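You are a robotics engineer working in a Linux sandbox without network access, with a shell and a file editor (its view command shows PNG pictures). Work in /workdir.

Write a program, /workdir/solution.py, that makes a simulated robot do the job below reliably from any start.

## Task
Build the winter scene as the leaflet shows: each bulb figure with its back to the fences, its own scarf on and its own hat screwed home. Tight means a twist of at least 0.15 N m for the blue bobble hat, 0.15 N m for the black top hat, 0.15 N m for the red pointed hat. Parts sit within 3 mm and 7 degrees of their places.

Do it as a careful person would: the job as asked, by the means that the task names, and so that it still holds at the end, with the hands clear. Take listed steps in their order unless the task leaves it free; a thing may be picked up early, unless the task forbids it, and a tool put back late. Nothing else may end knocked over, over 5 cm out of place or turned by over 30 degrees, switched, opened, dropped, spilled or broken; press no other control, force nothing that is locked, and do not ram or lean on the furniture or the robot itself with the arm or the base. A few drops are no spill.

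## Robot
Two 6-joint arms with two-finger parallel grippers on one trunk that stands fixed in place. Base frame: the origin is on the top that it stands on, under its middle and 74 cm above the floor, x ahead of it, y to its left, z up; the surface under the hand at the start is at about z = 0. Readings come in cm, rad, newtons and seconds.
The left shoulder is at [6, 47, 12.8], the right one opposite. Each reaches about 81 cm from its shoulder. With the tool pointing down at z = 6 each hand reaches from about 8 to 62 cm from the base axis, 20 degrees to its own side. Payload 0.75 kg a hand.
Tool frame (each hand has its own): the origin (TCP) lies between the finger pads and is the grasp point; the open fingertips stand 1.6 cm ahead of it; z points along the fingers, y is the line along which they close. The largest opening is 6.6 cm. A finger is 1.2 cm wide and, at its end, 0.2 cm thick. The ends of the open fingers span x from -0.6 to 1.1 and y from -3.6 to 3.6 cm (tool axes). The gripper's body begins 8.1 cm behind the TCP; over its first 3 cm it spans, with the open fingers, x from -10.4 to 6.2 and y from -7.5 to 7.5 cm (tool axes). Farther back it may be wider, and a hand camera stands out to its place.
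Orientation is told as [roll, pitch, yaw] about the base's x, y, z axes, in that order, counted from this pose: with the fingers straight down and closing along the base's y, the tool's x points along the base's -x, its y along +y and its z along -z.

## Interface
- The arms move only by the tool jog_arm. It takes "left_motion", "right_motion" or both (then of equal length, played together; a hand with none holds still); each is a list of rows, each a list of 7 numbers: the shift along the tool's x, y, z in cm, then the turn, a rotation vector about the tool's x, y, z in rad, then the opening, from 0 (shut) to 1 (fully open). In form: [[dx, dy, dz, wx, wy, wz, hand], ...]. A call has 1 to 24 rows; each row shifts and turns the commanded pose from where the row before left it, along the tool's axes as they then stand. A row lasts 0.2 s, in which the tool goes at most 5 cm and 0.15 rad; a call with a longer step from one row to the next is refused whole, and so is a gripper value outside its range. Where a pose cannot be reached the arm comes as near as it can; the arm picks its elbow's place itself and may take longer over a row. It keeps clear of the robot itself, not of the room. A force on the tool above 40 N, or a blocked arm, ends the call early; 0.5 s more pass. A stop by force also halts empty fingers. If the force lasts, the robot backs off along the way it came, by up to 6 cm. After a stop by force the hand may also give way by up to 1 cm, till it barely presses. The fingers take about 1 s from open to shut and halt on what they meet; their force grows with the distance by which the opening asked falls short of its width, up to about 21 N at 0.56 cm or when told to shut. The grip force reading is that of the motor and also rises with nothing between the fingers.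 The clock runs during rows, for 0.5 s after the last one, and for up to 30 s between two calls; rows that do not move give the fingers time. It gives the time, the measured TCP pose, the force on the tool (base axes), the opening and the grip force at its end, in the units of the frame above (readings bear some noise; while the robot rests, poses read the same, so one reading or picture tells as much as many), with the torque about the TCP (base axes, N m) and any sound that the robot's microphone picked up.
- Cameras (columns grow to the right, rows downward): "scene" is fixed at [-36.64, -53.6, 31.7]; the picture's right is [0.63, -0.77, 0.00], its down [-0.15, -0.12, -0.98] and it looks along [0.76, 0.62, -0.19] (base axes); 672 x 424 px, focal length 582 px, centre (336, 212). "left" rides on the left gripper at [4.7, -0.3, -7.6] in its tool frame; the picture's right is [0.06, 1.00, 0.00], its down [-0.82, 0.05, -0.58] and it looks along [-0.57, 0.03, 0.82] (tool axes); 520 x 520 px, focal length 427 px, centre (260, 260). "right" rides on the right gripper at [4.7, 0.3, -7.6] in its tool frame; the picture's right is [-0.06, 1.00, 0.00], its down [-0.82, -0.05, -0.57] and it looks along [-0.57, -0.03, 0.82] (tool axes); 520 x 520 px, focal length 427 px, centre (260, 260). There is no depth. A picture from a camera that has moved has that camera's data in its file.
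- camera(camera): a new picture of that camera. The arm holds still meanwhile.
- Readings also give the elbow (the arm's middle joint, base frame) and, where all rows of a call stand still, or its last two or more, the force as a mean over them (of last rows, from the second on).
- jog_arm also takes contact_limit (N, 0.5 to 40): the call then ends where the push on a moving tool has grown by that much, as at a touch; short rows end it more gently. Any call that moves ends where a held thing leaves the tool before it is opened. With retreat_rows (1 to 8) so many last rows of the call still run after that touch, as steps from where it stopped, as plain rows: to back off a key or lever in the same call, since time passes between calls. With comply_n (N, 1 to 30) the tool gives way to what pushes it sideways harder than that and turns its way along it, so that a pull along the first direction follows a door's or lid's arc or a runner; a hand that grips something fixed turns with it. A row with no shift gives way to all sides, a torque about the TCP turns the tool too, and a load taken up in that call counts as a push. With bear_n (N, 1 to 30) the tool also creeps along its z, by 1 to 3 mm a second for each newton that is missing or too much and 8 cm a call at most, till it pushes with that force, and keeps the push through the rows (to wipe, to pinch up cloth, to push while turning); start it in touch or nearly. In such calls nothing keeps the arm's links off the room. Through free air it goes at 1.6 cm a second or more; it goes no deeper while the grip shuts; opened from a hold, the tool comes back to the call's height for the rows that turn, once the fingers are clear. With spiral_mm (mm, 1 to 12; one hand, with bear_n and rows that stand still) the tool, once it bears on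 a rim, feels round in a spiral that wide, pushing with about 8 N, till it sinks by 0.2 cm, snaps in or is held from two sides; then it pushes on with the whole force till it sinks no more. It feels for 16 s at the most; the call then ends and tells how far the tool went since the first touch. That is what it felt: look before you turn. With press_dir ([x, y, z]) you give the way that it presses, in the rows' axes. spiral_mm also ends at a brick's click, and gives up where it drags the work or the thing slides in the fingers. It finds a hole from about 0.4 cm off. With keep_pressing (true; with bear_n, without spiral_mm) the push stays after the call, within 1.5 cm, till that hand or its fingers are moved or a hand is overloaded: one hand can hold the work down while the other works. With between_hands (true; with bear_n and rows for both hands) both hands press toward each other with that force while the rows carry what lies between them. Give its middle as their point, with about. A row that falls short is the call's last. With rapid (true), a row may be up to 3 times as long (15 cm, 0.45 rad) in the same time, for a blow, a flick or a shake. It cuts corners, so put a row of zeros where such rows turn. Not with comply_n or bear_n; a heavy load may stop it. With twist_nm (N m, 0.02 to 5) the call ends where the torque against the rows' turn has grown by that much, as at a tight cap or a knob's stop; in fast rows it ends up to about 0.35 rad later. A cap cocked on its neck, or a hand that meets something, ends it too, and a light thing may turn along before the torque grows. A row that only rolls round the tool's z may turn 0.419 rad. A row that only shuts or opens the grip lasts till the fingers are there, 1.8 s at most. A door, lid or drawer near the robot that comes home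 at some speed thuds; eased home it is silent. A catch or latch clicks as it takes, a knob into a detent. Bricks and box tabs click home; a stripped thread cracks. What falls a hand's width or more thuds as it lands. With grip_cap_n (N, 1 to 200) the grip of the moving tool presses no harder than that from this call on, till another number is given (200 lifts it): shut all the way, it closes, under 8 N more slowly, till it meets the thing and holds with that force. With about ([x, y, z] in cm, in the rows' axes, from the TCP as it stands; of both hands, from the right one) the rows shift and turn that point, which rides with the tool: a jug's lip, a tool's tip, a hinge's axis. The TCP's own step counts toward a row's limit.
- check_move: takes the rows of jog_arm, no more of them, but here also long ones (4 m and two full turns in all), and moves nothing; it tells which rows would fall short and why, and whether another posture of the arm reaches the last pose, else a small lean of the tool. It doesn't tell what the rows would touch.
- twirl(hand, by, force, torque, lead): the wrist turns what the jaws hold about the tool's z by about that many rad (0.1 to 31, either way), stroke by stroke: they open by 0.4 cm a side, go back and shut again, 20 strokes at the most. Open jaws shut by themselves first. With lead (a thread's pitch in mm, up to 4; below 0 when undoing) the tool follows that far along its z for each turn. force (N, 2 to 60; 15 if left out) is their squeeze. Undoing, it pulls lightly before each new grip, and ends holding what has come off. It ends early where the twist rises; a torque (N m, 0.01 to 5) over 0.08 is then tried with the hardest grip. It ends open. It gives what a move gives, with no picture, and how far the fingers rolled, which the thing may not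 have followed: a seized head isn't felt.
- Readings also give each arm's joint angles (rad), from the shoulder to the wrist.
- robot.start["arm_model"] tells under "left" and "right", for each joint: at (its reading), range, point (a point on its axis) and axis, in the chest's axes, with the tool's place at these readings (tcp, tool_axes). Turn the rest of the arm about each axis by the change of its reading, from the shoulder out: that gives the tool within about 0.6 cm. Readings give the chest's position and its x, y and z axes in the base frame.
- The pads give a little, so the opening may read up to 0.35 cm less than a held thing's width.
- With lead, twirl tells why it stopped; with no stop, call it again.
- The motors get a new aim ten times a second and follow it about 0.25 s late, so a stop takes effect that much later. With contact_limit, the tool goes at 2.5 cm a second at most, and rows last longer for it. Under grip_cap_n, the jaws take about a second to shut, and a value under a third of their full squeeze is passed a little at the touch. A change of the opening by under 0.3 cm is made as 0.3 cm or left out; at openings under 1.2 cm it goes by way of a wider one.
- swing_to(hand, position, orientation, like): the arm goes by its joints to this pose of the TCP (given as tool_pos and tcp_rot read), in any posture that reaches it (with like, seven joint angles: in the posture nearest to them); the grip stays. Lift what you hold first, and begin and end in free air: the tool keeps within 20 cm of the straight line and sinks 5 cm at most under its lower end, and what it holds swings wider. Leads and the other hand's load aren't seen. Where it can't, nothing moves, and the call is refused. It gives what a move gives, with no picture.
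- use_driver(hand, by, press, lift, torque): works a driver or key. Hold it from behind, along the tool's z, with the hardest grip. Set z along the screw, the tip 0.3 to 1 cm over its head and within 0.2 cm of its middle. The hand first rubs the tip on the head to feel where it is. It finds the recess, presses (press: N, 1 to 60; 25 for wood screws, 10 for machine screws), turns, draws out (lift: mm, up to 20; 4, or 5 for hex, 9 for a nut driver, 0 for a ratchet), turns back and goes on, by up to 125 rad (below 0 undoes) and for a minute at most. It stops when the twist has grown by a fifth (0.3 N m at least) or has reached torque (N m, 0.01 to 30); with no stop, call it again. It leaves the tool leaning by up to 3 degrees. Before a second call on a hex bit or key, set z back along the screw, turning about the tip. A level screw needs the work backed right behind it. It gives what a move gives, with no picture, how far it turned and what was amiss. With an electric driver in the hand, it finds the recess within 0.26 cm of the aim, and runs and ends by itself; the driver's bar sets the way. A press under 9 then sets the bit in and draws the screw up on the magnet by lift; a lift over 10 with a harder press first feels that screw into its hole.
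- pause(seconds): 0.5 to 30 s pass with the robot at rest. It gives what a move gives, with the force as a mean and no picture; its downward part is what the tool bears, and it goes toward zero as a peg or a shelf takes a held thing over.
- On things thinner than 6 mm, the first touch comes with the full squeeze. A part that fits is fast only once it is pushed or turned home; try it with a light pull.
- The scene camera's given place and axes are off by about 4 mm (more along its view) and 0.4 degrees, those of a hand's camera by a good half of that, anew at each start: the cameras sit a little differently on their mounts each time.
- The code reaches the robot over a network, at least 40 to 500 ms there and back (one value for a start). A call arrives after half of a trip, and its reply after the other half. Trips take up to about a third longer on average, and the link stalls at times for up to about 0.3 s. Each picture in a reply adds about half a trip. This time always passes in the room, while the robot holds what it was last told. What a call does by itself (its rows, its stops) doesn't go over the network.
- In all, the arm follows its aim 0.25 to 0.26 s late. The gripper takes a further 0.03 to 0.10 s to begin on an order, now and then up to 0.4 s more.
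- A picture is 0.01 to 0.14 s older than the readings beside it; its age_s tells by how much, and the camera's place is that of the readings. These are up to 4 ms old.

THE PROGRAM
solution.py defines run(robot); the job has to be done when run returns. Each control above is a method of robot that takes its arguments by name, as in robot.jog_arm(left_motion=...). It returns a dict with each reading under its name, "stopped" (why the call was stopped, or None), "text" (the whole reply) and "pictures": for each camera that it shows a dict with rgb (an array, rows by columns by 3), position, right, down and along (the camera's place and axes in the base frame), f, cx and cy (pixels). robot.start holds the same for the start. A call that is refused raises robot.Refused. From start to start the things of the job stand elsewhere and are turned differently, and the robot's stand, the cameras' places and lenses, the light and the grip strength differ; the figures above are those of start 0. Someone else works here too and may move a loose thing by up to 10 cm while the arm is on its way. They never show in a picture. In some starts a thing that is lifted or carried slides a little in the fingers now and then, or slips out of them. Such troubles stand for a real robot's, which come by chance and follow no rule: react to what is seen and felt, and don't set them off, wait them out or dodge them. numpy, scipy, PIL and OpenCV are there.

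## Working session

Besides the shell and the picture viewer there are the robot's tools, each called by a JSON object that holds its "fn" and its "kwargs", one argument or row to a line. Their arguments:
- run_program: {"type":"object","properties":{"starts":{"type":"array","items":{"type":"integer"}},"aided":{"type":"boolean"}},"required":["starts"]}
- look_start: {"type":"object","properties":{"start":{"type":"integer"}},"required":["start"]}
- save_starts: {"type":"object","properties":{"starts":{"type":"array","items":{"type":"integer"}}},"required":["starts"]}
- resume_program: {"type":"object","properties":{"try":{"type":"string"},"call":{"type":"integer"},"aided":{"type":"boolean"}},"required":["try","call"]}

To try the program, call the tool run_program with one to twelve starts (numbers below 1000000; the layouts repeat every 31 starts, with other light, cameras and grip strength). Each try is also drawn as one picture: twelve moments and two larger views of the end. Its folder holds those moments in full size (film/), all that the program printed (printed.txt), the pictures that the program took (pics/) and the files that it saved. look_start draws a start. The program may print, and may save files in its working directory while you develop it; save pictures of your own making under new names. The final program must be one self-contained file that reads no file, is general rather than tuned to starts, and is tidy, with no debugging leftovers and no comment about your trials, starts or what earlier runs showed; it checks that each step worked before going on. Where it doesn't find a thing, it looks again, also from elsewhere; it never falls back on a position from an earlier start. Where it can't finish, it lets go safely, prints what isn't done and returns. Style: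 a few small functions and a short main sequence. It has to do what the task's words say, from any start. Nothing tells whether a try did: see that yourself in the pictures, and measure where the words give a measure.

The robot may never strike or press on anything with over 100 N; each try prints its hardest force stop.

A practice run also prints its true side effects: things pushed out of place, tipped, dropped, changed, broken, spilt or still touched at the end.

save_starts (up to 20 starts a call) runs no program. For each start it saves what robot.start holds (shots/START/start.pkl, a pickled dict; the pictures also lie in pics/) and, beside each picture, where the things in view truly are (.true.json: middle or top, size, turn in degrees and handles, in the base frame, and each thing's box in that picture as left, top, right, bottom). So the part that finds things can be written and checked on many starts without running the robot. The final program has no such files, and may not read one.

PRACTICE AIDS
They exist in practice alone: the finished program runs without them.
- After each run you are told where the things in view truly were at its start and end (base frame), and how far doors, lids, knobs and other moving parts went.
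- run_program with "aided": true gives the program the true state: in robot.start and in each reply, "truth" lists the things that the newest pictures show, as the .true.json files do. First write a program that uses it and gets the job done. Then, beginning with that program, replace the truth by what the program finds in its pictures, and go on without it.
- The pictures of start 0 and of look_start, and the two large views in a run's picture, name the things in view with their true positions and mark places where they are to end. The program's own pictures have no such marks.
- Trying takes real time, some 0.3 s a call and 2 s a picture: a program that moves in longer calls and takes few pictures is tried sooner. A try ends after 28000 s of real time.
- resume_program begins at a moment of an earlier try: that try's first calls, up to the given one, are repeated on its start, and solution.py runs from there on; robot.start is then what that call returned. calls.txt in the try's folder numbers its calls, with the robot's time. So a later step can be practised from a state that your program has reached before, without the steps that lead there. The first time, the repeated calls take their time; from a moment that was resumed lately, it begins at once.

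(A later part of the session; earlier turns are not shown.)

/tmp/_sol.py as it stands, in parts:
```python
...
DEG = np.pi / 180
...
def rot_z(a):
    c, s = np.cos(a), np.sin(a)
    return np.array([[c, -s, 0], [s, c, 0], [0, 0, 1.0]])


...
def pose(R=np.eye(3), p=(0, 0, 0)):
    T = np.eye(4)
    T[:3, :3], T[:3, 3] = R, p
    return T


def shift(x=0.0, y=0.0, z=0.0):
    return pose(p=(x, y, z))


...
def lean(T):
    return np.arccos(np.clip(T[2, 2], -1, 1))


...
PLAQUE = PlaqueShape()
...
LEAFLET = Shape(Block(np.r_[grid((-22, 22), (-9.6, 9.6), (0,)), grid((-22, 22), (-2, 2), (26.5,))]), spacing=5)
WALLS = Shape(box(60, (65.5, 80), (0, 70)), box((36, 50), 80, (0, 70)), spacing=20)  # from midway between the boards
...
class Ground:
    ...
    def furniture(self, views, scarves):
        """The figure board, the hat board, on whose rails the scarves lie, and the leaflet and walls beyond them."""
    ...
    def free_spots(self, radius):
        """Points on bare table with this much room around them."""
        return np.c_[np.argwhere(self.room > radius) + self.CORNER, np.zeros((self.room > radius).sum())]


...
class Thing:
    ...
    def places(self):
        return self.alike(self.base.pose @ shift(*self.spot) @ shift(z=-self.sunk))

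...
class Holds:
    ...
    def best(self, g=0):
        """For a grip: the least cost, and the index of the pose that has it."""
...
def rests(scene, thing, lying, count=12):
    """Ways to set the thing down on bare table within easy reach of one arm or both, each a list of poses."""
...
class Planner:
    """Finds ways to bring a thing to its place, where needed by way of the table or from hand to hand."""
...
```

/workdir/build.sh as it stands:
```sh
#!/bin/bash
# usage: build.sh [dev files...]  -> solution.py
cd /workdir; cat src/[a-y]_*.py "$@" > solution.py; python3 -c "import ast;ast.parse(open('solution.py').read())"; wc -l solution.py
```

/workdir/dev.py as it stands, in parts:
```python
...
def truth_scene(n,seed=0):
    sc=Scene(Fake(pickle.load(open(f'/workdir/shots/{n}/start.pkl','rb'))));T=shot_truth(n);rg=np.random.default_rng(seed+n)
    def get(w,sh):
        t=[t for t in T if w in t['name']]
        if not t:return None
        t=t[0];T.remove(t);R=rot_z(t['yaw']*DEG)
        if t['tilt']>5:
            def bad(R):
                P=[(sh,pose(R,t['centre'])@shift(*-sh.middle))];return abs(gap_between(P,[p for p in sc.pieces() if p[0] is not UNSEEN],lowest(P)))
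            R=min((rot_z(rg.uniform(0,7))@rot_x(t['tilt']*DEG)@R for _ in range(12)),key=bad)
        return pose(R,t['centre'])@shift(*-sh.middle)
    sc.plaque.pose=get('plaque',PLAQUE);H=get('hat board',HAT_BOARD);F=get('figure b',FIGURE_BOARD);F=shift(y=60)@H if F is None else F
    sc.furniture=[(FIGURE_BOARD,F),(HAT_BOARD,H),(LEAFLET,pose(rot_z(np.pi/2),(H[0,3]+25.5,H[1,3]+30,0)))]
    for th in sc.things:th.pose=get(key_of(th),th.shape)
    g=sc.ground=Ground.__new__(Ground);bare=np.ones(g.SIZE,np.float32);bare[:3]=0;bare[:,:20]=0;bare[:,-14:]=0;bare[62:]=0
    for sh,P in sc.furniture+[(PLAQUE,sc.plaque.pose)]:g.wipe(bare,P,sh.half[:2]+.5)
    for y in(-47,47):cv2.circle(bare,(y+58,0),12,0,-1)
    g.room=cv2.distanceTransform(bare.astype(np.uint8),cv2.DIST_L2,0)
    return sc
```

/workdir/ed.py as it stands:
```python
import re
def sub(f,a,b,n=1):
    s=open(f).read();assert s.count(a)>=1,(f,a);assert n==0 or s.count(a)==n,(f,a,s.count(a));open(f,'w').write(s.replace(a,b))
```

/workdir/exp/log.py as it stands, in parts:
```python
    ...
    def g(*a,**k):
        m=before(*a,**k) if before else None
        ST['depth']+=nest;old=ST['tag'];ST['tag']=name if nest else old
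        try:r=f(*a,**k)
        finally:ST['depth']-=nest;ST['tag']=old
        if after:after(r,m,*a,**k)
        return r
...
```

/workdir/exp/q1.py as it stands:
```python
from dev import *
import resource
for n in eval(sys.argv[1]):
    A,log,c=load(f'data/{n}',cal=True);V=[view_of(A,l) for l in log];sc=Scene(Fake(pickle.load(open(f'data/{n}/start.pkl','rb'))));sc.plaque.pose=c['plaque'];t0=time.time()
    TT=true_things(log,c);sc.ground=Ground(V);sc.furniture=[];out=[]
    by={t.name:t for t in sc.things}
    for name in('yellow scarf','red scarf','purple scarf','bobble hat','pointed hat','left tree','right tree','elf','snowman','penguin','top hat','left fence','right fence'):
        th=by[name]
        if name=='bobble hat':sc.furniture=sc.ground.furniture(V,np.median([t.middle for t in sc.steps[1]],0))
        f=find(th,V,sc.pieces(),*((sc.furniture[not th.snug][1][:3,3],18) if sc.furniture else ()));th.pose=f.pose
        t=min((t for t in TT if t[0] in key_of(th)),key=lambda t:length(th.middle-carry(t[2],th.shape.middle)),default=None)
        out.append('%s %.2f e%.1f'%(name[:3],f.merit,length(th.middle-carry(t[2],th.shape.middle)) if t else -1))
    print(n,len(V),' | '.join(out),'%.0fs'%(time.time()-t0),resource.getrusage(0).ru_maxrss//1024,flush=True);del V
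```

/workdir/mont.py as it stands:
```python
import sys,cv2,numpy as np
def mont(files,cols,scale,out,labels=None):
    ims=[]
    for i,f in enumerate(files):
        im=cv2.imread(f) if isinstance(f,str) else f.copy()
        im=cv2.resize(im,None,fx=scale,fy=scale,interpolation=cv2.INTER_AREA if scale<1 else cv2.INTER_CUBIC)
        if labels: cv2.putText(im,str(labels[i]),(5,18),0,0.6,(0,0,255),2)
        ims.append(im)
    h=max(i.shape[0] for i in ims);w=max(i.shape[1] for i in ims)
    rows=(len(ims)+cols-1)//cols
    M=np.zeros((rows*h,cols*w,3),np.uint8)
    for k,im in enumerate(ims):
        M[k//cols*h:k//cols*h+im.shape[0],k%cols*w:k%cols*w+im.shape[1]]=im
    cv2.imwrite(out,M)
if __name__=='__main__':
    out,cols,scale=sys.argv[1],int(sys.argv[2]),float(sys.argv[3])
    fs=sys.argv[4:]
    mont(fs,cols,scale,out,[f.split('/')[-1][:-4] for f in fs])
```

```bash
cd /workdir && python3 - <<'E'
from ed import sub
sub('dev.py',"(LEAFLET,pose(rot_z(np.pi/2),(H[0,3]+25.5,H[1,3]+30,0)))]","(LEAFLET,pose(rot_z(np.pi/2),(H[0,3]+25.5,H[1,3]+30,0))),(WALLS,shift(*(F+H)[:2,3]/2))]")
E
cp exp/q1.py _q1.py; cp exp/p1.py _p1.py; (timeout 500 python3 _q1.py "[4,14]" > /tmp/q1.txt 2>&1 &) ; timeout 560 python3 _p1.py "range(31)" 2>&1 | cut -c1-220; cat /tmp/q1.txt
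```

```text
0 plaque 0.03>0.12 by [3.7 1.5] 0 | pointed hat r70 4s
1 plaque 0.01>0.10 by [3.8 1.3] 0 | pointed hat r70 5s
2 plaque -0.00>0.09 by [ 3.9 -1.2] 0 | pointed hat r70 4s
3 plaque 0.00>0.11 by [3.7 1.6] 0 | pointed hat FAIL(0s) | pointed hat FAIL(0s) 4s
4 elf FAIL(0s) | elf FAIL(0s) | purple scarf FAIL(0s) | purple scarf FAIL(0s) | pointed hat FAIL(0s) | pointed hat FAIL(0s) 2s
5 pointed hat r70 4s
6 plaque -0.20>0.13 by [-1.7 -1.1] 0 | pointed hat r70 4s
7 bobble hat r50 | pointed hat r80 4s
8 plaque 0.08>0.12 by [ 1.8 -0.4] 0 | pointed hat r60 4s
9 plaque 0.03>0.12 by [3.8 1.3] 0 4s
10 pointed hat r80 4s
11 pointed hat l70 4s
12 yellow scarf r50@-0.0,1.1 | bobble hat r50 | pointed hat r60 | right tree l90@0.0,3.5>[35.  0. 29.] r0 6s
13 pointed hat r60 4s
14 penguin FAIL(0s) | elf FAIL(0s) | penguin FAIL(0s) | elf FAIL(0s) | yellow scarf FAIL(0s) | purple scarf FAIL(1s) | yellow scarf FAIL(0s) | purple scarf FAIL(1s) | bobble hat FAIL(1s) | top hat r50 | pointed hat l90 |
15 pointed hat r70 4s
16 pointed hat r70 | left fence l60@-3.1,5.0>[35.  0. 29.] r0 | right tree l50@-0.0,3.5>[35.  0. 29.] r20 8s
17 pointed hat r70 4s
18 purple scarf l50@-0.0,1.1 | pointed hat FAIL(0s) | pointed hat FAIL(0s) 4s
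19 yellow scarf FAIL(1s) | yellow scarf FAIL(1s) | bobble hat r50 | pointed hat r70 6s
20 plaque 0.06>0.12 by [2.5 0.7] 0 | pointed hat FAIL(0s) | pointed hat FAIL(0s) 4s
21 pointed hat l70 3s
22 plaque 0.07>0.12 by [2.1 0.3] 0 | snowman FAIL(0s) | snowman FAIL(0s) | red scarf FAIL(1s) | red scarf FAIL(1s) | top hat FAIL(0s) | pointed hat r80 | top hat FAIL(0s) 4s
23 elf FAIL(0s) | elf FAIL(0s) | purple scarf FAIL(0s) | purple scarf FAIL(0s) | pointed hat FAIL(0s) | pointed hat FAIL(0s) 3s
24 plaque 0.07>0.12 by [2.4 0.5] 0 | pointed hat r90 | left tree l110@0.0,3.5>L[27.  0. 29.] r30 6s
25 pointed hat r90 2s
26 pointed hat r50 4s
27 pointed hat r90 4s
28 plaque 0.05>0.12 by [2.8 1.5] 0 | pointed hat r60 4s
29 pointed hat r60 3s
30 pointed hat r80 | right tree l80 5s
4 34 yel 1.24 e0.3 | red 1.33 e0.1 | pur 1.30 e0.2 | bob 1.31 e0.2 | poi 1.34 e0.1 | lef 1.29 e0.1 | rig 1.26 e0.1 | elf 0.05 e23.2 | sno 1.13 e0.2 | pen 0.96 e0.2 | top 1.05 e0.2 | lef 0.61 e1.0 | rig 0.67 e0.1 46s 415
14 34 yel 1.15 e0.3 | red 1.31 e0.2 | pur 1.26 e0.2 | bob 1.29 e0.2 | poi 1.38 e0.2 | lef 1.31 e0.1 | rig 1.24 e0.1 | elf -0.01 e20.0 | sno 1.22 e0.1 | pen 0.17 e20.4 | top 1.28 e0.2 | lef 0.77 e0.2 | rig 0.71 e0.1 44s 415
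```

```bash
cd /workdir && cat > _c.py <<'E'
from dev import *
sc=truth_scene(3);by={t.name:t for t in sc.things}
print([(T[:3,3]) for _,T in sc.furniture])
for th in sc.things[:6]:th.pose=th.places()[0];th.placed=True
th=by['pointed hat'];print(th.pose)
pl=Planner(sc,th);print([h.strains.min() for h in pl.takes],[h.strains.min() for h in pl.puts])
print([e[0][:3,3] for e in rests(sc,th,False)])
print(len(sc.ground.free_spots(4)))
E
python3 _c.py; sed -n 1,187p src/b_shapes.py
```

```text
[array([37.7 , 37.6 ,  0.05]), array([ 37.  , -22.5 ,   0.05]), array([62.5,  7.5,  0. ]), array([37.35,  7.55,  0.  ])]
[[  0.29   0.22   0.93  45.43]
 [  0.43  -0.9    0.08 -14.25]
 [  0.85   0.38  -0.36   3.31]
 [  0.     0.     0.     1.  ]]
[np.float64(1.3811216461795461), np.float64(0.06512515820250593)] [np.float64(0.0028841335729093845), np.float64(0.19095743882374178)]
[]
0


# ---------------------------------------------------------------- shapes

# Each paint beside the table's colour: least and most log lightness, log red / green, log blue / green, their spread.
PAINTS = {
    "table": (-0.65, 0.22, 0.0, 0.0, 0.02), "plaque": (0.1, 0.8, -0.035, 0.04, 0.02), "wood": (-0.4, 0.45, 0.2, -0.35, 0.05),
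    "white": (-0.25, 0.8, 0.06, -0.04, 0.03), "black": (-2.4, -0.85, 0.12, -0.2, 0.17), "stick": (-1.1, 0.0, 0.17, -0.29, 0.05),
    "brown": (-1.5, 0.0, 0.33, -0.68, 0.08), "skin": (-0.6, 0.25, 0.29, -0.28, 0.05), "leaf": (-1.9, -0.6, -0.75, -0.85, 0.16),
    "green": (-1.7, -0.4, -0.85, -1.0, 0.2), "red": (-1.6, -0.1, 1.2, -0.4, 0.16), "blue": (-1.1, 0.0, -0.7, 0.56, 0.12),
    "purple": (-1.4, 0.0, 0.54, 0.72, 0.14), "yellow": (-0.9, 0.2, 0.24, -1.45, 0.12)}
PAINT = {name: k for k, name in enumerate([*PAINTS, "mirror", "bright"])}
SIDES = np.array([(rot_z(2.4 * k) @ rot_y(np.arccos(1 - (k + 0.5) / 75)))[:, 2] for k in range(150)])


def thinned(points, spacing):
    """Indices of points that lie about a spacing apart."""
    cells = np.floor(points / spacing + 0.37).astype(int) @ [1, 1009, 1009 ** 2]
    return np.unique(cells, return_index=True)[1]


class Lathe:
    """A turned solid. Its profile runs counterclockwise as (radius, z, paint of the stretch that follows)."""
    CELL = 0.04

    def __init__(self, profile, x=0.0):
        self.origin = np.array([x, 0.0, 0.0])
        corners = np.array([p[:2] for p in profile], float)
        rows = []
        for a, b, (*_, paint) in zip(corners, corners[1:], profile):
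            normal = unit(np.array([b[1] - a[1], a[0] - b[0]]))
            for t in np.linspace(0, 1, 2 + int(length(b - a) / 0.25)):
                rows.append([*(a + (b - a) * t), *normal, PAINT[paint]])
        r, z, nr, nz, paint = np.array(rows).T[..., None]
        turn = np.linspace(0, 2 * np.pi, 49)
        self.points = np.stack([r * np.cos(turn), r * np.sin(turn), z + 0 * turn], -1) + self.origin
        self.normals = np.stack([nr * np.cos(turn), nr * np.sin(turn), nz + 0 * turn], -1)
        self.paints = (paint + 0 * turn).astype(int)
        self.low = np.array([-corners[:, 0].max(), corners[:, 1].min()]) - 2
        mask = np.zeros(((corners.max(0) + 2 - self.low) / self.CELL).astype(int)[::-1], np.uint8)
        cv2.fillPoly(mask, [np.round((corners * [s, 1] - self.low) / self.CELL).astype(int) for s in (1, -1)], 1)
        outside, inside = (cv2.distanceTransform(m, cv2.DIST_L2, 0) for m in (1 - mask, mask))
        self.field = (outside - inside) * self.CELL

    def skin(self):
        return self.points.reshape(-1, 3), self.normals.reshape(-1, 3), self.paints.ravel()

    def distance(self, points):
        p = points - self.origin
        cell = (np.stack([np.hypot(p[..., 0], p[..., 1]), p[..., 2]], -1) - self.low) / self.CELL
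        held = np.clip(cell, 0, np.array(self.field.shape[::-1]) - 1)
        k = np.round(held).astype(int)
        return self.field[k[..., 1], k[..., 0]] + 0.7 * length(cell - held) * self.CELL

    def outline(self, eye):
        facing = ((eye - self.points) * self.normals).sum(-1)
        found = []
        for a, b in ((np.s_[:-1], np.s_[1:]), (np.s_[:, :-1], np.s_[:, 1:])):
            turns = facing[a] * facing[b] < 0
            t = (facing[a][turns] / (facing[a][turns] - facing[b][turns]))[:, None]
            mix = [v[a][turns] * (1 - t) + v[b][turns] * t for v in (self.points, self.normals)]
            found.append((mix[0], unit(mix[1]), np.where(facing[a] > 0, self.paints[a], self.paints[b])[turns]))
        return [np.concatenate(column) for column in zip(*found)]


class Block:
    """A convex solid with flat faces. Where its creases show, they count as outline too."""

    def __init__(self, corners, paint="black", creases=False):
        self.creases = creases
        self.hull = hull = ConvexHull(corners)
        self.paint, self.planes = PAINT[paint], np.unique(hull.equations.round(6), axis=0)
        points, sides = [], []
        for face, (triangle, neighbours) in enumerate(zip(hull.simplices, hull.neighbors)):
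            for k, other in enumerate(neighbours):
                pair = hull.equations[[face, other], :3]
                if other > face and pair[0] @ pair[1] < 0.999:
                    a, b = hull.points[np.delete(triangle, k)]
                    count = 1 + int(length(b - a) / 0.3)
                    points += [a + (b - a) * (i + 0.5) / count for i in range(count)]
                    sides += [pair] * count
        self.edges, self.sides = np.array(points), np.array(sides)

    def skin(self):
        points, normals = [], []
        for triangle, plane in zip(self.hull.points[self.hull.simplices], self.hull.equations):
            count = 2 + int(length(triangle - triangle[[1, 2, 0]]).max() / 0.5)
            mix = grid(*[np.linspace(0, 1, count)] * 2)
            mix = mix[mix.sum(1) < 1.001]
            points.append(triangle[0] + mix @ (triangle[1:] - triangle[0]))
            normals.append(np.tile(plane[:3], (len(mix), 1)))
        points = np.concatenate(points)
        return points, np.concatenate(normals), np.full(len(points), self.paint)

    def distance(self, points):
        return (points @ self.planes[:, :3].T + self.planes[:, 3]).max(-1)

    def outline(self, eye):
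        facing = ((eye - self.edges)[:, None] * self.sides).sum(-1)
        crease = (facing.min(1) > 0.2 * length(eye - self.edges)) & self.creases
        shown = (facing.prod(1) < 0) | crease
        normals = (facing[:, ::-1, None] * self.sides * [[1], [-1]]).sum(1) * np.sign(facing[:, 1:])
        return self.edges[shown], unit(normals[shown]), np.where(crease, PAINT["mirror"], self.paint)[shown]


def box(x, y, z, paint="black", creases=False):
    """A block from its spans; a single number is a span of that much to either side."""
    return Block(grid(*[(-s, s) if np.isscalar(s) else s for s in (x, y, z)]), paint, creases)


class Shape:
    """A rigid thing made of lathes and blocks."""

    def __init__(self, *solids, spacing=0.5):
        self.solids, self.spacing, self.marks = solids, spacing, []
        points, normals, paints = map(np.concatenate, zip(*(s.skin() for s in solids)))
        bare = np.flatnonzero(self.distance(points + 0.1 * normals) > 0)
        keep = bare[thinned(points[bare] + 0.4 * normals[bare] * spacing, spacing)]
        self.points, self.normals, self.paints = points[keep], normals[keep], paints[keep]
        self.middle = (points.min(0) + points.max(0)) / 2
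        self.radius, self.half = length(points - self.middle).max(), np.ptp(points, axis=0) / 2

    def distance(self, points):
        """About how far the points are from the surface, negative inside."""
        return np.min([s.distance(points) for s in self.solids], 0)

    def outline(self, eye):
        """Points on the outline as seen from the eye, normals across the line of sight, and paints."""
        points, normals, paints = map(np.concatenate, zip(*(s.outline(eye) for s in self.solids)))
        keep = thinned(points + 0.1 * normals, self.spacing / 2)
        return points[keep], normals[keep], paints[keep]

    @cached_property
    def looks(self):
        """For each of the SIDES that it may be seen from: points that show, points just beside it, and their paints."""
        random, gap, looks = np.random.default_rng(0), max(self.spacing, 0.6), []
        for side in SIDES:
            facing, depth = self.normals @ side, self.points @ side
            flat = self.points - np.outer(depth, side)
            tree = KDTree(flat)
            apart, near = tree.query(flat, 10)
            covered = ((apart < 0.7 * self.spacing) & (depth[near] > depth[:, None] + 2.5 * self.spacing)).any(1)
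            shown = np.maximum(facing - 0.2, 0) * ~covered + 1e-9
            outward = gap * unit(self.normals - np.outer(facing, side))
            beside = (tree.query(flat + outward)[0] > 0.75 * gap) + 1e-9
            a, b = (random.choice(len(flat), 100, p=weights / weights.sum()) for weights in (shown, beside))
            looks.append(([self.points[a], self.points[b] + outward[b]], [self.paints[a], self.paints[b]]))
        return [np.array(column) for column in zip(*looks)]


class PlaqueShape(Shape):
    """The plaque; its outline is the rim of its top face and of its pockets and holes."""
    TOP = 1.8
    POCKETS = ((-9, -2.8), (0, -2.8), (9, -2.8))
    FENCE_HOLES = ((-7.7, 5), (-1.7, 5), (1.7, 5), (7.7, 5))
    TREE_HOLES = ((-12.5, 4), (12.5, 4))

    def __init__(self):
        super().__init__(box(15, 7, (0, self.TOP), "plaque"), spacing=2)
        rims = [self.square((0, 0), (14.98, 6.98), 0.8, 1)] + [self.square(c, (1.44, 1.44), 0.3, -1) for c in self.POCKETS]
        around = np.array([rot_z(a)[:2, 0] for a in np.arange(10) * np.pi / 5])
        for holes, radius in ((self.FENCE_HOLES, 0.275), (self.TREE_HOLES, 0.405)):
            rims += [(c + radius * around, -around) for c in holes]
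        points, outward = map(np.concatenate, zip(*rims))
        self.rim = np.c_[points, np.full(len(points), self.TOP)]
        self.outward = np.c_[outward, np.zeros(len(points))]
        self.outer = np.arange(len(points)) < len(rims[0][0])

    @staticmethod
    def square(centre, half, step, sign):
        points, normals = [], []
        for axis, side in itertools.product((0, 1), (-1, 1)):
            normal, along, span = side * np.eye(2)[axis], np.eye(2)[1 - axis], half[1 - axis] - 0.3
            for s in np.linspace(-span, span, int(2 * span / step)):
                points.append(centre + normal * half[axis] + along * s)
                normals.append(sign * normal)
        return np.array(points), np.array(normals)

    def outline(self, eye):
        rays = eye - self.rim
        crisp = ~self.outer | ((rays * self.outward).sum(1) < 0)
        normals = unit(np.cross(rays, np.cross(self.outward, UP)))
        normals *= np.sign((normals * self.outward).sum(1, keepdims=True))
        return self.rim[crisp], normals[crisp], np.full(crisp.sum(), PAINT["bright"])


PLAQUE = PlaqueShape()
```

```bash
cd /workdir && python3 - <<'E'
from ed import sub
sub('dev.py',"for sh,P in sc.furniture+[(PLAQUE,sc.plaque.pose)]:g.wipe","for sh,P in sc.furniture[:3]+[(PLAQUE,sc.plaque.pose)]:g.wipe")
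E
timeout 560 python3 _p1.py "[3,4,14,18,19,20,22,23]" 2>&1 | cut -c1-320; ./build.sh src/z_main.py exp/log.py
```

```text
3 plaque 0.00>0.11 by [3.7 1.6] 0 | pointed hat r100>L[19. -4.  2.] r60 4s
4 elf l90>[56. 46.  0.] l0 | pointed hat r70 5s
14 penguin l100>L[63. 40.  4.] (5s) l80>[52. 44.  0.] l0 | elf l80>[52. 46.  0.] l0 | yellow scarf r50@-0.0,1.1 | top hat r50 | pointed hat r70 8s
18 purple scarf l50@-0.0,1.1 | pointed hat FAIL(1s) | pointed hat FAIL(1s) 4s
19 yellow scarf r0@0.0,1.1>[18. -8.  0.] l20@0.0,1.1 | bobble hat r50 | pointed hat r70 4s
20 plaque 0.06>0.12 by [2.5 0.7] 0 | pointed hat r100>L[18. -4.  2.] r60 3s
22 plaque 0.07>0.12 by [2.1 0.3] 0 | snowman l120>L[37. 25.  4.] (3s) l70>[39. 21.  0.] l0 | pointed hat r80 7s
23 elf l80>[18.  0.  0.] r10 | pointed hat r60 | right tree l60 4s
2329 solution.py
```

```bash
cd /workdir && cat > _c.py <<'E'
from dev import *
for seed in range(4):
    sc=truth_scene(18,seed);by={t.name:t for t in sc.things}
    for th in sc.things[:8]:th.pose=th.places()[0];th.placed=True
    th=by['pointed hat'];print(th.middle,th.pose[:3,2],[T[:3,3] for _,T in sc.furniture])
    pl=Planner(sc,th,.2);print([h.strains.min() for h in pl.takes],[h.strains.min() for h in pl.puts])
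    for h in pl.takes:print([(round(180-lean(g)/DEG),round(h.best(k)[0],1)) for k,g in enumerate(pl.grips) if h.best(k)[0]<99])
    for h in pl.puts:print([(round(180-lean(g)/DEG),round(h.best(k)[0],1)) for k,g in enumerate(pl.grips) if h.best(k)[0]<99])
E
python3 _c.py
```

```text
[ 46.9 -13.6   1.4] [ 0.32  0.89 -0.33] [array([32.  , 37.5 ,  0.05]), array([ 32.  , -22.5 ,   0.05]), array([57.5,  7.5,  0. ]), array([32. ,  7.5,  0. ])]
[np.float64(0.8053615740115065), np.float64(0.014804406601633848)] [np.float64(0.0), np.float64(0.456740345912117)]
[]
[]
[(90, np.float64(2.0)), (80, np.float64(1.6)), (70, np.float64(1.0)), (60, np.float64(0.7)), (50, np.float64(0.5)), (40, np.float64(0.3)), (30, np.float64(0.2)), (20, np.float64(0.1)), (10, np.float64(0.0)), (0, np.float64(0.0)), (10, np.float64(0.0)), (20, np.float64(0.1)), (30, np.float64(0.2)), (40, np.float64(0.3)), (50, np.float64(0.5)), (60, np.float64(0.7)), (70, np.float64(1.0)), (80, np.float64(1.9))]
[(50, np.float64(2.0)), (40, np.float64(1.4)), (40, np.float64(1.2)), (50, np.float64(3.1))]
[ 46.9 -13.6   1.4] [ 0.19  0.93 -0.33] [array([32.  , 37.5 ,  0.05]), array([ 32.  , -22.5 ,   0.05]), array([57.5,  7.5,  0. ]), array([32. ,  7.5,  0. ])]
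[np.float64(0.8974269837837973), np.float64(0.014804406601633848)] [np.float64(0.0), np.float64(0.456740345912117)]
[]
[]
[(90, np.float64(2.0)), (80, np.float64(1.6)), (70, np.float64(1.0)), (60, np.float64(0.7)), (50, np.float64(0.5)), (40, np.float64(0.3)), (30, np.float64(0.2)), (20, np.float64(0.1)), (10, np.float64(0.0)), (0, np.float64(0.0)), (10, np.float64(0.0)), (20, np.float64(0.1)), (30, np.float64(0.2)), (40, np.float64(0.3)), (50, np.float64(0.5)), (60, np.float64(0.7)), (70, np.float64(1.0)), (80, np.float64(1.9))]
[(50, np.float64(2.0)), (40, np.float64(1.4)), (40, np.float64(1.2)), (50, np.float64(3.1))]
[ 46.9 -13.6   1.4] [ 0.26  0.91 -0.33] [array([32.  , 37.5 ,  0.05]), array([ 32.  , -22.5 ,   0.05]), array([57.5,  7.5,  0. ]), array([32. ,  7.5,  0. ])]
[np.float64(0.8431129430259517), np.float64(0.014804406601633848)] [np.float64(0.0), np.float64(0.456740345912117)]
[]
[]
[(90, np.float64(2.0)), (80, np.float64(1.6)), (70, np.float64(1.0)), (60, np.float64(0.7)), (50, np.float64(0.5)), (40, np.float64(0.3)), (30, np.float64(0.2)), (20, np.float64(0.1)), (10, np.float64(0.0)), (0, np.float64(0.0)), (10, np.float64(0.0)), (20, np.float64(0.1)), (30, np.float64(0.2)), (40, np.float64(0.3)), (50, np.float64(0.5)), (60, np.float64(0.7)), (70, np.float64(1.0)), (80, np.float64(1.9))]
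[(50, np.float64(2.0)), (40, np.float64(1.4)), (40, np.float64(1.2)), (50, np.float64(3.1))]
[ 46.9 -13.6   1.4] [ 0.17  0.93 -0.33] [array([32.  , 37.5 ,  0.05]), array([ 32.  , -22.5 ,   0.05]), array([57.5,  7.5,  0. ]), array([32. ,  7.5,  0. ])]
[np.float64(0.9447020543808977), np.float64(0.014804406601633848)] [np.float64(0.0), np.float64(0.456740345912117)]
[]
[]
[(90, np.float64(2.0)), (80, np.float64(1.6)), (70, np.float64(1.0)), (60, np.float64(0.7)), (50, np.float64(0.5)), (40, np.float64(0.3)), (30, np.float64(0.2)), (20, np.float64(0.1)), (10, np.float64(0.0)), (0, np.float64(0.0)), (10, np.float64(0.0)), (20, np.float64(0.1)), (30, np.float64(0.2)), (40, np.float64(0.3)), (50, np.float64(0.5)), (60, np.float64(0.7)), (70, np.float64(1.0)), (80, np.float64(1.9))]
[(50, np.float64(2.0)), (40, np.float64(1.4)), (40, np.float64(1.2)), (50, np.float64(3.1))]
```

{"fn": "run_program", "kwargs": {
  "starts": [35,39,47,45,49,55,53,43],
  "aided": true
}}

```text
start 35: the program ran to its end; ended at 820 s after 290 calls; force stops 0; side effects: none; picture: runs/040_start35/film.png
truly, at the start (base frame, cm): pale blue plaque middle [33.1, 5.4, 0.9], turned -156.0 degrees; penguin bulb middle [43.8, 34.0, 6.6], turned -89.0 degrees; yellow scarf ring middle [31.8, -36.4, 2.0], turned 90.0 degrees; snowman bulb middle [44.0, 26.5, 6.6], turned 1.0 degrees; red scarf ring middle [31.9, -20.8, 2.0], turned 90.0 degrees; elf bulb middle [59.9, 45.0, 2.6], turned -88.0 degrees; purple scarf ring middle [31.8, -28.6, 2.0], turned 90.0 degrees; wooden fir tree middle [36.4, 38.6, 5.7], turned 85.0 degrees; craft stick fence middle [27.7, 39.7, 4.0], turned -89.0 degrees; wooden fir tree middle [36.7, 30.5, 5.7], turned 24.0 degrees; craft stick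 fence middle [28.0, 27.7, 4.0], turned -89.0 degrees; blue bobble hat middle [44.8, -30.5, 3.1], turned -92.0 degrees; black top hat middle [40.5, -38.5, 2.5], turned 56.0 degrees; red pointed hat middle [42.4, -18.6, 2.2], turned 21.0 degrees; hat board middle [37.8, -28.6, 0.8], turned -90.0 degrees; figure board middle [36.8, 33.8, 1.2], turned -89.0 degrees
truly, at the end (base frame, cm): pale blue plaque middle [33.1, 5.4, 0.9], turned -156.0 degrees; penguin bulb middle [40.2, 11.6, 6.5], turned -155.0 degrees; yellow scarf ring middle [31.8, -36.4, 2.0], turned 90.0 degrees; snowman bulb middle [32.0, 8.0, 6.5], turned -156.0 degrees; red scarf ring middle [31.9, -20.8, 2.0], turned 90.0 degrees; elf bulb middle [59.9, 45.0, 2.6], turned -88.0 degrees; purple scarf ring middle [31.8, -28.6, 2.0], turned 90.0 degrees; wooden fir tree middle [36.4, 38.6, 5.7], turned 85.0 degrees; wooden fir tree middle [36.7, 30.5, 5.7], turned 24.0 degrees; craft stick fence middle [27.9, 27.7, 4.0], turned -89.0 degrees; blue bobble hat middle [44.8, -30.5, 3.1], turned -92.0 degrees; black top hat middle [40.5, -38.5, 2.5], turned 56.0 degrees; red pointed hat middle [42.4, -18.6, 2.2], turned 21.0 degrees; yellow t-shirt middle [43.2, -51.9, 3.1], its own corners (two of the hem, then the upper outer ends) [[44.3, -55.1, 0.9], [45.0, -52.5, 0.1], [51.8, -46.1, 0.1], [33.2, -54.6, 0.2]], the middle of its top edge [41.5, -47.5, 0.2], 21% lying open; figure board middle [36.8, 33.8, 1.2], turned -89.0 degrees; red tea towel middle [39.2, 58.5, 1.7], its own corners [[39.8, 49.3, 0.8], [22.1, 55.2, 0.9], [58.8, 59.6, 0.1], [38.8, 49.5, 0.1]], 37% lying open

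start 39: the program ran to its end; ended at 2153 s after 953 calls; force stops 0; side effects: none; picture: runs/040_start39/film.png
truly, at the start (base frame, cm): pale blue plaque middle [28.6, 4.7, 0.9], turned 20.0 degrees; penguin bulb middle [39.1, 37.8, 6.6], turned -86.0 degrees; snowman bulb middle [39.6, 30.3, 6.6], turned 4.0 degrees; red scarf ring middle [25.8, -15.7, 2.0], turned 94.0 degrees; elf bulb middle [38.5, 45.3, 6.6], turned -86.0 degrees; purple scarf ring middle [26.3, -23.5, 2.0], turned 94.0 degrees; wooden fir tree middle [27.2, 45.3, 4.8], turned -151.0 degrees; craft stick fence middle [22.5, 42.6, 4.0], turned -86.0 degrees; wooden fir tree middle [30.7, 29.1, 5.7], turned 94.0 degrees; craft stick fence middle [23.5, 30.6, 4.0], turned -86.0 degrees; blue bobble hat middle [34.6, -21.5, 3.1], turned 40.0 degrees; black top hat middle [42.2, -29.4, 2.5], turned 88.0 degrees; red pointed hat middle [34.0, -33.2, 2.2], turned 172.0 degrees; hat board middle [32.3, -23.0, 0.8], turned -86.0 degrees; winter scene leaflet middle [57.6, 9.0, 13.3], turned -89.0 degrees; figure board middle [32.1, 37.3, 1.2], turned -86.0 degrees
truly, at the end (base frame, cm): pale blue plaque middle [31.6, 3.4, 0.9], turned 20.0 degrees; penguin bulb middle [24.1, -2.2, 6.5], turned 17.0 degrees; yellow scarf ring middle [24.1, -2.2, 7.4], turned 39.0 degrees; snowman bulb middle [32.5, 0.8, 6.5], turned 18.0 degrees; red scarf ring middle [32.6, 0.7, 7.4], turned 93.0 degrees; elf bulb middle [41.0, 3.8, 6.5], turned 18.0 degrees; purple scarf ring middle [41.0, 3.8, 7.4], turned 100.0 degrees; wooden fir tree middle [18.5, 3.0, 5.6], turned 165.0 degrees; craft stick fence middle [34.4, 9.6, 3.9], turned -160.0 degrees; wooden fir tree middle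 [42.0, 11.4, 5.6], turned -27.0 degrees; craft stick fence middle [25.6, 6.5, 3.9], turned -160.0 degrees; blue bobble hat middle [24.1, -2.2, 12.4], turned 56.0 degrees; black top hat middle [32.5, 0.8, 11.8], turned -25.0 degrees; red pointed hat middle [41.0, 3.8, 13.2], turned 177.0 degrees; yellow t-shirt middle [38.2, -46.9, 3.1], its own corners (two of the hem, then the upper outer ends) [[39.3, -50.1, 0.9], [40.0, -47.5, 0.1], [46.8, -41.1, 0.1], [28.2, -49.6, 0.2]], the middle of its top edge [36.5, -42.5, 0.2], 21% lying open; figure board middle [32.1, 37.3, 1.2], turned -86.0 degrees

start 47: the program ran to its end; ended at 2902 s after 1190 calls; force stops 0; side effects: none; picture: runs/040_start47/film.png
truly, at the start (base frame, cm): pale blue plaque middle [29.6, -3.6, 0.9], turned -147.0 degrees; penguin bulb middle [44.3, 28.5, 6.6], turned -91.0 degrees; yellow scarf ring middle [31.4, -40.0, 2.0], turned 91.0 degrees; snowman bulb middle [44.2, 21.0, 6.6], turned -1.0 degrees; red scarf ring middle [31.2, -24.4, 2.0], turned 91.0 degrees; elf bulb middle [44.5, 36.0, 6.6], turned -91.0 degrees; purple scarf ring middle [31.3, -32.2, 2.0], turned 91.0 degrees; wooden fir tree middle [37.3, 34.9, 5.7], turned 106.0 degrees; craft stick fence middle [28.5, 34.9, 4.0], turned -91.0 degrees; wooden fir tree middle [36.9, 26.0, 5.7], turned -151.0 degrees; craft stick fence middle [28.2, 22.9, 4.0], turned -91.0 degrees; blue bobble hat middle [48.7, -31.5, 3.1], turned 156.0 degrees; black top hat middle [41.6, -36.4, 2.5], turned -163.0 degrees; red pointed hat middle [39.3, -26.4, 2.2], turned 19.0 degrees; hat board middle [37.3, -32.2, 0.8], turned -89.0 degrees; figure board middle [37.3, 28.7, 1.2], turned -91.0 degrees
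truly, at the end (base frame, cm): pale blue plaque middle [31.5, -4.4, 0.9], turned -147.0 degrees; penguin bulb middle [37.6, 2.8, 6.5], turned -149.0 degrees; yellow scarf ring middle [37.6, 2.8, 7.4], turned 69.0 degrees; snowman bulb middle [30.0, -2.1, 6.5], turned -149.0 degrees; red scarf ring middle [30.0, -2.1, 7.4], turned -138.0 degrees; elf bulb middle [22.4, -7.0, 6.5], turned -149.0 degrees; purple scarf ring middle [22.4, -7.0, 7.4], turned 15.0 degrees; wooden fir tree middle [44.2, -1.0, 5.6], turned 142.0 degrees; craft stick fence middle [38.2, -6.0, 3.9], turned 33.0 degrees; wooden fir tree middle [23.2, -14.6, 5.6], turned 119.0 degrees; craft stick fence middle [30.3, -11.2, 3.9], turned -147.0 degrees; blue bobble hat middle [37.6, 2.8, 12.4], turned 66.0 degrees; black top hat middle [30.0, -2.1, 11.8], turned 48.0 degrees; red pointed hat middle [22.4, -7.0, 13.2], turned -165.0 degrees; red tea towel middle [39.1, 53.6, 1.7], its own corners [[39.8, 44.3, 0.8], [22.1, 50.2, 0.9], [58.7, 54.6, 0.1], [38.8, 44.5, 0.1]], 37% lying open; yellow t-shirt middle [43.2, -56.9, 3.1], its own corners (two of the hem, then the upper outer ends) [[44.3, -60.1, 0.9], [45.0, -57.5, 0.1], [51.8, -51.1, 0.1], [33.2, -59.6, 0.2]], the middle of its top edge [41.5, -52.5, 0.2], 21% lying open

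start 45: the program ran to its end; ended at 1063 s after 388 calls; force stops 0; side effects: none; picture: runs/040_start45/film.png
truly, at the start (base frame, cm): pale blue plaque middle [25.5, 17.2, 0.9], turned -179.0 degrees; penguin bulb middle [56.8, 47.9, 2.6], turned 72.0 degrees; yellow scarf ring middle [26.0, -25.3, 2.0], turned 90.0 degrees; snowman bulb middle [38.5, 34.9, 6.6], turned 0.0 degrees; red scarf ring middle [26.0, -9.7, 2.0], turned 90.0 degrees; elf bulb middle [57.0, 53.6, 2.6], turned 86.0 degrees; purple scarf ring middle [26.0, -17.5, 2.0], turned 90.0 degrees; wooden fir tree middle [35.6, 49.3, 5.7], turned 86.0 degrees; craft stick fence middle [22.6, 48.5, 4.0], turned -90.0 degrees; wooden fir tree middle [29.5, 34.5, 5.7], turned 90.0 degrees; craft stick fence middle [22.5, 36.5, 4.0], turned -90.0 degrees; blue bobble hat middle [42.9, -11.3, 3.1], turned 164.0 degrees; black top hat middle [45.9, -26.0, 2.3], turned 117.0 degrees; red pointed hat middle [33.9, -9.4, 2.2], turned -160.0 degrees; hat board middle [32.0, -17.5, 0.8], turned -90.0 degrees; winter scene leaflet middle [58.0, 12.5, 13.3], turned -90.0 degrees
truly, at the end (base frame, cm): pale blue plaque middle [25.5, 17.2, 0.9], turned -179.0 degrees; penguin bulb middle [34.5, 20.1, 6.5], turned -179.0 degrees; yellow scarf ring middle [26.0, -25.3, 2.0], turned 90.0 degrees; snowman bulb middle [25.4, 20.1, 6.5], turned -180.0 degrees; red scarf ring middle [26.0, -9.7, 2.0], turned 90.0 degrees; elf bulb middle [57.0, 53.6, 2.6], turned 86.0 degrees; purple scarf ring middle [26.0, -17.5, 2.0], turned 90.0 degrees; wooden fir tree middle [35.6, 49.3, 5.7], turned 86.0 degrees; craft stick fence middle [22.6, 48.5, 4.0], turned -90.0 degrees; wooden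 fir tree middle [29.5, 34.5, 5.7], turned 90.0 degrees; craft stick fence middle [22.5, 36.5, 4.0], turned -90.0 degrees; blue bobble hat middle [42.9, -11.3, 3.1], turned 164.0 degrees; black top hat middle [45.9, -26.0, 2.3], turned 117.0 degrees; red pointed hat middle [33.9, -9.4, 2.2], turned -160.0 degrees; yellow t-shirt middle [38.2, -41.9, 3.1], its own corners (two of the hem, then the upper outer ends) [[39.3, -45.1, 0.9], [40.0, -42.5, 0.1], [46.8, -36.1, 0.1], [28.2, -44.6, 0.2]], the middle of its top edge [36.5, -37.5, 0.2], 21% lying open; figure board middle [31.5, 42.5, 1.2], turned -90.0 degrees

start 49: the program ran to its end; ended at 1611 s after 664 calls; force stops 0; side effects: none; picture: runs/040_start49/film.png
truly, at the start (base frame, cm): pale blue plaque middle [27.1, 7.2, 0.9], turned 85.0 degrees; penguin bulb middle [39.0, 37.5, 6.6], turned -90.0 degrees; yellow scarf ring middle [26.0, -30.3, 2.0], turned 90.0 degrees; snowman bulb middle [43.9, 28.0, 6.6], turned -3.0 degrees; red scarf ring middle [26.0, -14.7, 2.0], turned 90.0 degrees; elf bulb middle [39.0, 45.0, 6.6], turned -90.0 degrees; purple scarf ring middle [26.0, -22.5, 2.0], turned 90.0 degrees; wooden fir tree middle [30.0, 45.5, 5.7], turned 90.0 degrees; craft stick fence middle [23.0, 43.5, 4.0], turned -90.0 degrees; wooden fir tree middle [31.8, 27.4, 5.7], turned -163.0 degrees; craft stick fence middle [23.0, 31.5, 4.0], turned -90.0 degrees; blue bobble hat middle [40.1, -22.9, 3.1], turned 46.0 degrees; red pointed hat middle [46.9, -13.6, 1.4], turned 66.0 degrees; hat board middle [32.0, -22.5, 0.8], turned -90.0 degrees; winter scene leaflet middle [58.0, 7.5, 13.3], turned -90.0 degrees; figure board middle [32.0, 37.5, 1.2], turned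 -90.0 degrees
truly, at the end (base frame, cm): pale blue plaque middle [27.1, 7.2, 0.9], turned 85.0 degrees; penguin bulb middle [29.1, -2.0, 6.5], turned 83.0 degrees; yellow scarf ring middle [29.1, -2.0, 7.4], turned 90.0 degrees; snowman bulb middle [29.9, 7.0, 6.5], turned 83.0 degrees; red scarf ring middle [30.0, 7.1, 7.4], turned 74.0 degrees; elf bulb middle [30.7, 16.0, 6.5], turned 85.0 degrees; purple scarf ring middle [30.7, 16.0, 7.4], turned 163.0 degrees; wooden fir tree middle [30.0, 45.5, 5.7], turned 90.0 degrees; craft stick fence middle [23.0, 43.5, 4.0], turned -90.0 degrees; wooden fir tree middle [31.8, 27.4, 5.7], turned -163.0 degrees; craft stick fence middle [23.0, 31.5, 4.0], turned -90.0 degrees; blue bobble hat middle [29.1, -2.0, 12.4], turned 125.0 degrees; black top hat middle [29.9, 7.0, 11.8], turned -155.0 degrees; red pointed hat middle [46.9, -13.6, 1.4], turned 66.0 degrees; yellow t-shirt middle [38.2, -46.9, 3.1], its own corners (two of the hem, then the upper outer ends) [[39.3, -50.1, 0.9], [40.0, -47.5, 0.1], [46.8, -41.1, 0.1], [28.2, -49.6, 0.2]], the middle of its top edge [36.5, -42.5, 0.2], 21% lying open; figure board middle [32.0, 37.5, 1.2], turned -90.0 degrees

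start 55: the program ran to its end; ended at 2020 s after 955 calls; force stops 0; side effects: none; picture: runs/040_start55/film.png
truly, at the start (base frame, cm): pale blue plaque middle [28.3, 4.7, 0.9], turned -168.0 degrees; penguin bulb middle [44.0, 37.5, 6.6], turned -90.0 degrees; yellow scarf ring middle [31.9, -31.4, 2.0], turned 95.0 degrees; snowman bulb middle [44.0, 30.0, 6.6], turned 0.0 degrees; red scarf ring middle [30.6, -15.8, 2.0], turned 95.0 degrees; elf bulb middle [44.1, 45.0, 6.6], turned -90.0 degrees; purple scarf ring middle [31.3, -23.6, 2.0], turned 95.0 degrees; wooden fir tree middle [39.9, 44.6, 2.6], turned -123.0 degrees; craft stick fence middle [28.0, 43.5, 4.0], turned -90.0 degrees; wooden fir tree middle [36.6, 34.2, 5.7], turned 68.0 degrees; craft stick fence middle [28.0, 31.5, 4.0], turned -90.0 degrees; blue bobble hat middle [39.6, -22.3, 3.1], turned -10.0 degrees; black top hat middle [38.6, -29.5, 2.5], turned 86.0 degrees; red pointed hat middle [46.8, -16.8, 2.2], turned -34.0 degrees; hat board middle [37.2, -23.1, 0.8], turned -85.0 degrees; figure board middle [37.0, 37.5, 1.2], turned -90.0 degrees
truly, at the end (base frame, cm): pale blue plaque middle [30.9, 5.1, 0.9], turned -168.0 degrees; penguin bulb middle [39.1, 9.7, 6.5], turned -170.0 degrees; yellow scarf ring middle [39.0, 9.6, 7.4], turned 91.0 degrees; snowman bulb middle [30.3, 7.9, 6.5], turned -170.0 degrees; red scarf ring middle [30.3, 7.9, 7.4], turned 66.0 degrees; elf bulb middle [21.5, 6.0, 6.5], turned -170.0 degrees; purple scarf ring middle [21.5, 6.0, 7.4], turned 130.0 degrees; wooden fir tree middle [19.4, -1.4, 5.6], turned 106.0 degrees; craft stick fence middle [36.5, 0.9, 3.9], turned 12.0 degrees; wooden fir tree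 middle [43.9, 3.8, 5.6], turned -71.0 degrees; craft stick fence middle [27.3, -0.7, 3.9], turned 12.0 degrees; blue bobble hat middle [39.1, 9.7, 12.4], turned 89.0 degrees; black top hat middle [30.3, 7.9, 11.8], turned -155.0 degrees; red pointed hat middle [21.5, 6.0, 13.2], turned -89.0 degrees; yellow t-shirt middle [43.2, -46.9, 3.1], its own corners (two of the hem, then the upper outer ends) [[44.3, -50.1, 0.9], [45.0, -47.5, 0.1], [51.8, -41.1, 0.1], [33.2, -49.6, 0.2]], the middle of its top edge [41.5, -42.5, 0.2], 21% lying open; figure board middle [36.8, 37.5, 1.2], turned -90.0 degrees

start 53: the program ran to its end; ended at 2702 s after 1027 calls; force stops 2, the hardest at 47 N; side effects: none; picture: runs/040_start53/film.png
truly, at the start (base frame, cm): pale blue plaque middle [26.6, 6.9, 0.9], turned -36.0 degrees; penguin bulb middle [49.4, 38.6, 6.6], turned 157.0 degrees; yellow scarf ring middle [31.0, -30.3, 2.0], turned 90.0 degrees; snowman bulb middle [46.8, 15.6, 2.6], turned -162.0 degrees; red scarf ring middle [31.0, -14.7, 2.0], turned 90.0 degrees; elf bulb middle [40.3, 49.0, 6.6], turned 100.0 degrees; purple scarf ring middle [31.0, -22.5, 2.0], turned 90.0 degrees; wooden fir tree middle [37.2, 37.0, 5.7], turned -85.0 degrees; craft stick fence middle [28.5, 45.6, 4.0], turned -91.0 degrees; wooden fir tree middle [35.4, 31.5, 5.7], turned 89.0 degrees; craft stick fence middle [28.4, 33.6, 4.0], turned -91.0 degrees; blue bobble hat middle [48.1, -16.0, 3.1], turned 76.0 degrees; black top hat middle [48.7, -30.2, 2.5], turned -46.0 degrees; red pointed hat middle [38.5, -14.1, 2.2], turned -167.0 degrees; figure board middle [37.5, 39.5, 1.2], turned -91.0 degrees; hat board middle [37.0, -22.5, 0.8],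 turned -90.0 degrees
truly, at the end (base frame, cm): pale blue plaque middle [29.8, 7.5, 0.9], turned -37.0 degrees; penguin bulb middle [23.9, -9.4, 2.7], turned 65.0 degrees; yellow scarf ring middle [21.5, -8.2, 2.6], turned 130.0 degrees; snowman bulb middle [28.2, 5.3, 6.5], turned -38.0 degrees; red scarf ring middle [28.2, 5.3, 7.4], turned 78.0 degrees; elf bulb middle [35.4, -0.2, 6.5], turned -37.0 degrees; purple scarf ring middle [35.5, -0.1, 7.4], turned -88.0 degrees; blue bobble hat middle [18.3, -6.1, 1.8], turned -120.0 degrees; black top hat middle [49.3, -30.5, 2.5], turned -42.0 degrees; red pointed hat middle [38.3, -15.1, 2.2], turned -164.0 degrees; yellow t-shirt middle [43.2, -46.9, 3.1], its own corners (two of the hem, then the upper outer ends) [[44.3, -50.1, 0.9], [45.0, -47.5, 0.1], [51.8, -41.1, 0.1], [33.2, -49.6, 0.2]], the middle of its top edge [41.5, -42.5, 0.2], 21% lying open; figure board middle [37.5, 39.5, 1.2], turned -91.0 degrees; red tea towel middle [39.1, 63.6, 1.7], its own corners [[39.8, 54.3, 0.8], [22.1, 60.2, 0.9], [58.7, 64.6, 0.1], [38.8, 54.5, 0.1]], 37% lying open; hat board middle [37.2, -23.6, 0.8], turned -87.0 degrees

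start 43: the program ran to its end; ended at 1793 s after 768 calls; force stops 0; side effects: none; picture: runs/040_start43/film.png
truly, at the start (base frame, cm): pale blue plaque middle [34.6, 8.1, 0.9], turned -164.0 degrees; penguin bulb middle [44.0, 37.5, 6.6], turned -90.0 degrees; yellow scarf ring middle [31.0, -30.3, 2.0], turned 90.0 degrees; snowman bulb middle [44.0, 30.0, 6.6], turned 0.0 degrees; red scarf ring middle [31.0, -14.7, 2.0], turned 90.0 degrees; elf bulb middle [44.0, 45.0, 6.6], turned -90.0 degrees; purple scarf ring middle [31.0, -22.5, 2.0], turned 90.0 degrees; wooden fir tree middle [36.6, 33.2, 5.7], turned 118.0 degrees; craft stick fence middle [28.0, 43.5, 4.0], turned -90.0 degrees; wooden fir tree middle [28.2, 17.3, 1.8], turned -93.0 degrees; craft stick fence middle [28.0, 31.5, 4.0], turned -90.0 degrees; blue bobble hat middle [51.4, -29.4, 2.8], turned -7.0 degrees; black top hat middle [41.3, -22.7, 2.5], turned 138.0 degrees; red pointed hat middle [48.4, -15.2, 2.2], turned 14.0 degrees; figure board middle [37.0, 37.5, 1.2], turned -90.0 degrees; hat board middle [37.0, -22.5, 0.8], turned -90.0 degrees
truly, at the end (base frame, cm): pale blue plaque middle [34.6, 8.1, 0.9], turned -164.0 degrees; penguin bulb middle [17.0, -0.1, 2.7], turned -7.0 degrees; yellow scarf ring middle [17.8, -3.5, 2.8], turned 0.0 degrees; snowman bulb middle [33.9, 10.8, 6.5], turned -164.0 degrees; red scarf ring middle [33.9, 10.8, 7.4], turned 90.0 degrees; elf bulb middle [25.2, 8.3, 6.5], turned -164.0 degrees; purple scarf ring middle [25.2, 8.4, 7.4], turned -70.0 degrees; wooden fir tree middle [36.6, 33.2, 5.7], turned 118.0 degrees; craft stick fence middle [28.0, 43.5, 4.0], turned -90.0 degrees; wooden fir tree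 middle [28.2, 17.3, 1.8], turned -93.0 degrees; craft stick fence middle [28.0, 31.5, 4.0], turned -90.0 degrees; blue bobble hat middle [17.6, -6.6, 1.8], turned 21.0 degrees; black top hat middle [41.3, -22.7, 2.5], turned 138.0 degrees; red pointed hat middle [48.6, -15.2, 2.2], turned 14.0 degrees; yellow t-shirt middle [43.2, -46.9, 3.1], its own corners (two of the hem, then the upper outer ends) [[44.3, -50.1, 0.9], [45.0, -47.5, 0.1], [51.8, -41.1, 0.1], [33.2, -49.6, 0.2]], the middle of its top edge [41.5, -42.5, 0.2], 21% lying open; figure board middle [37.0, 37.5, 1.2], turned -90.0 degrees
```

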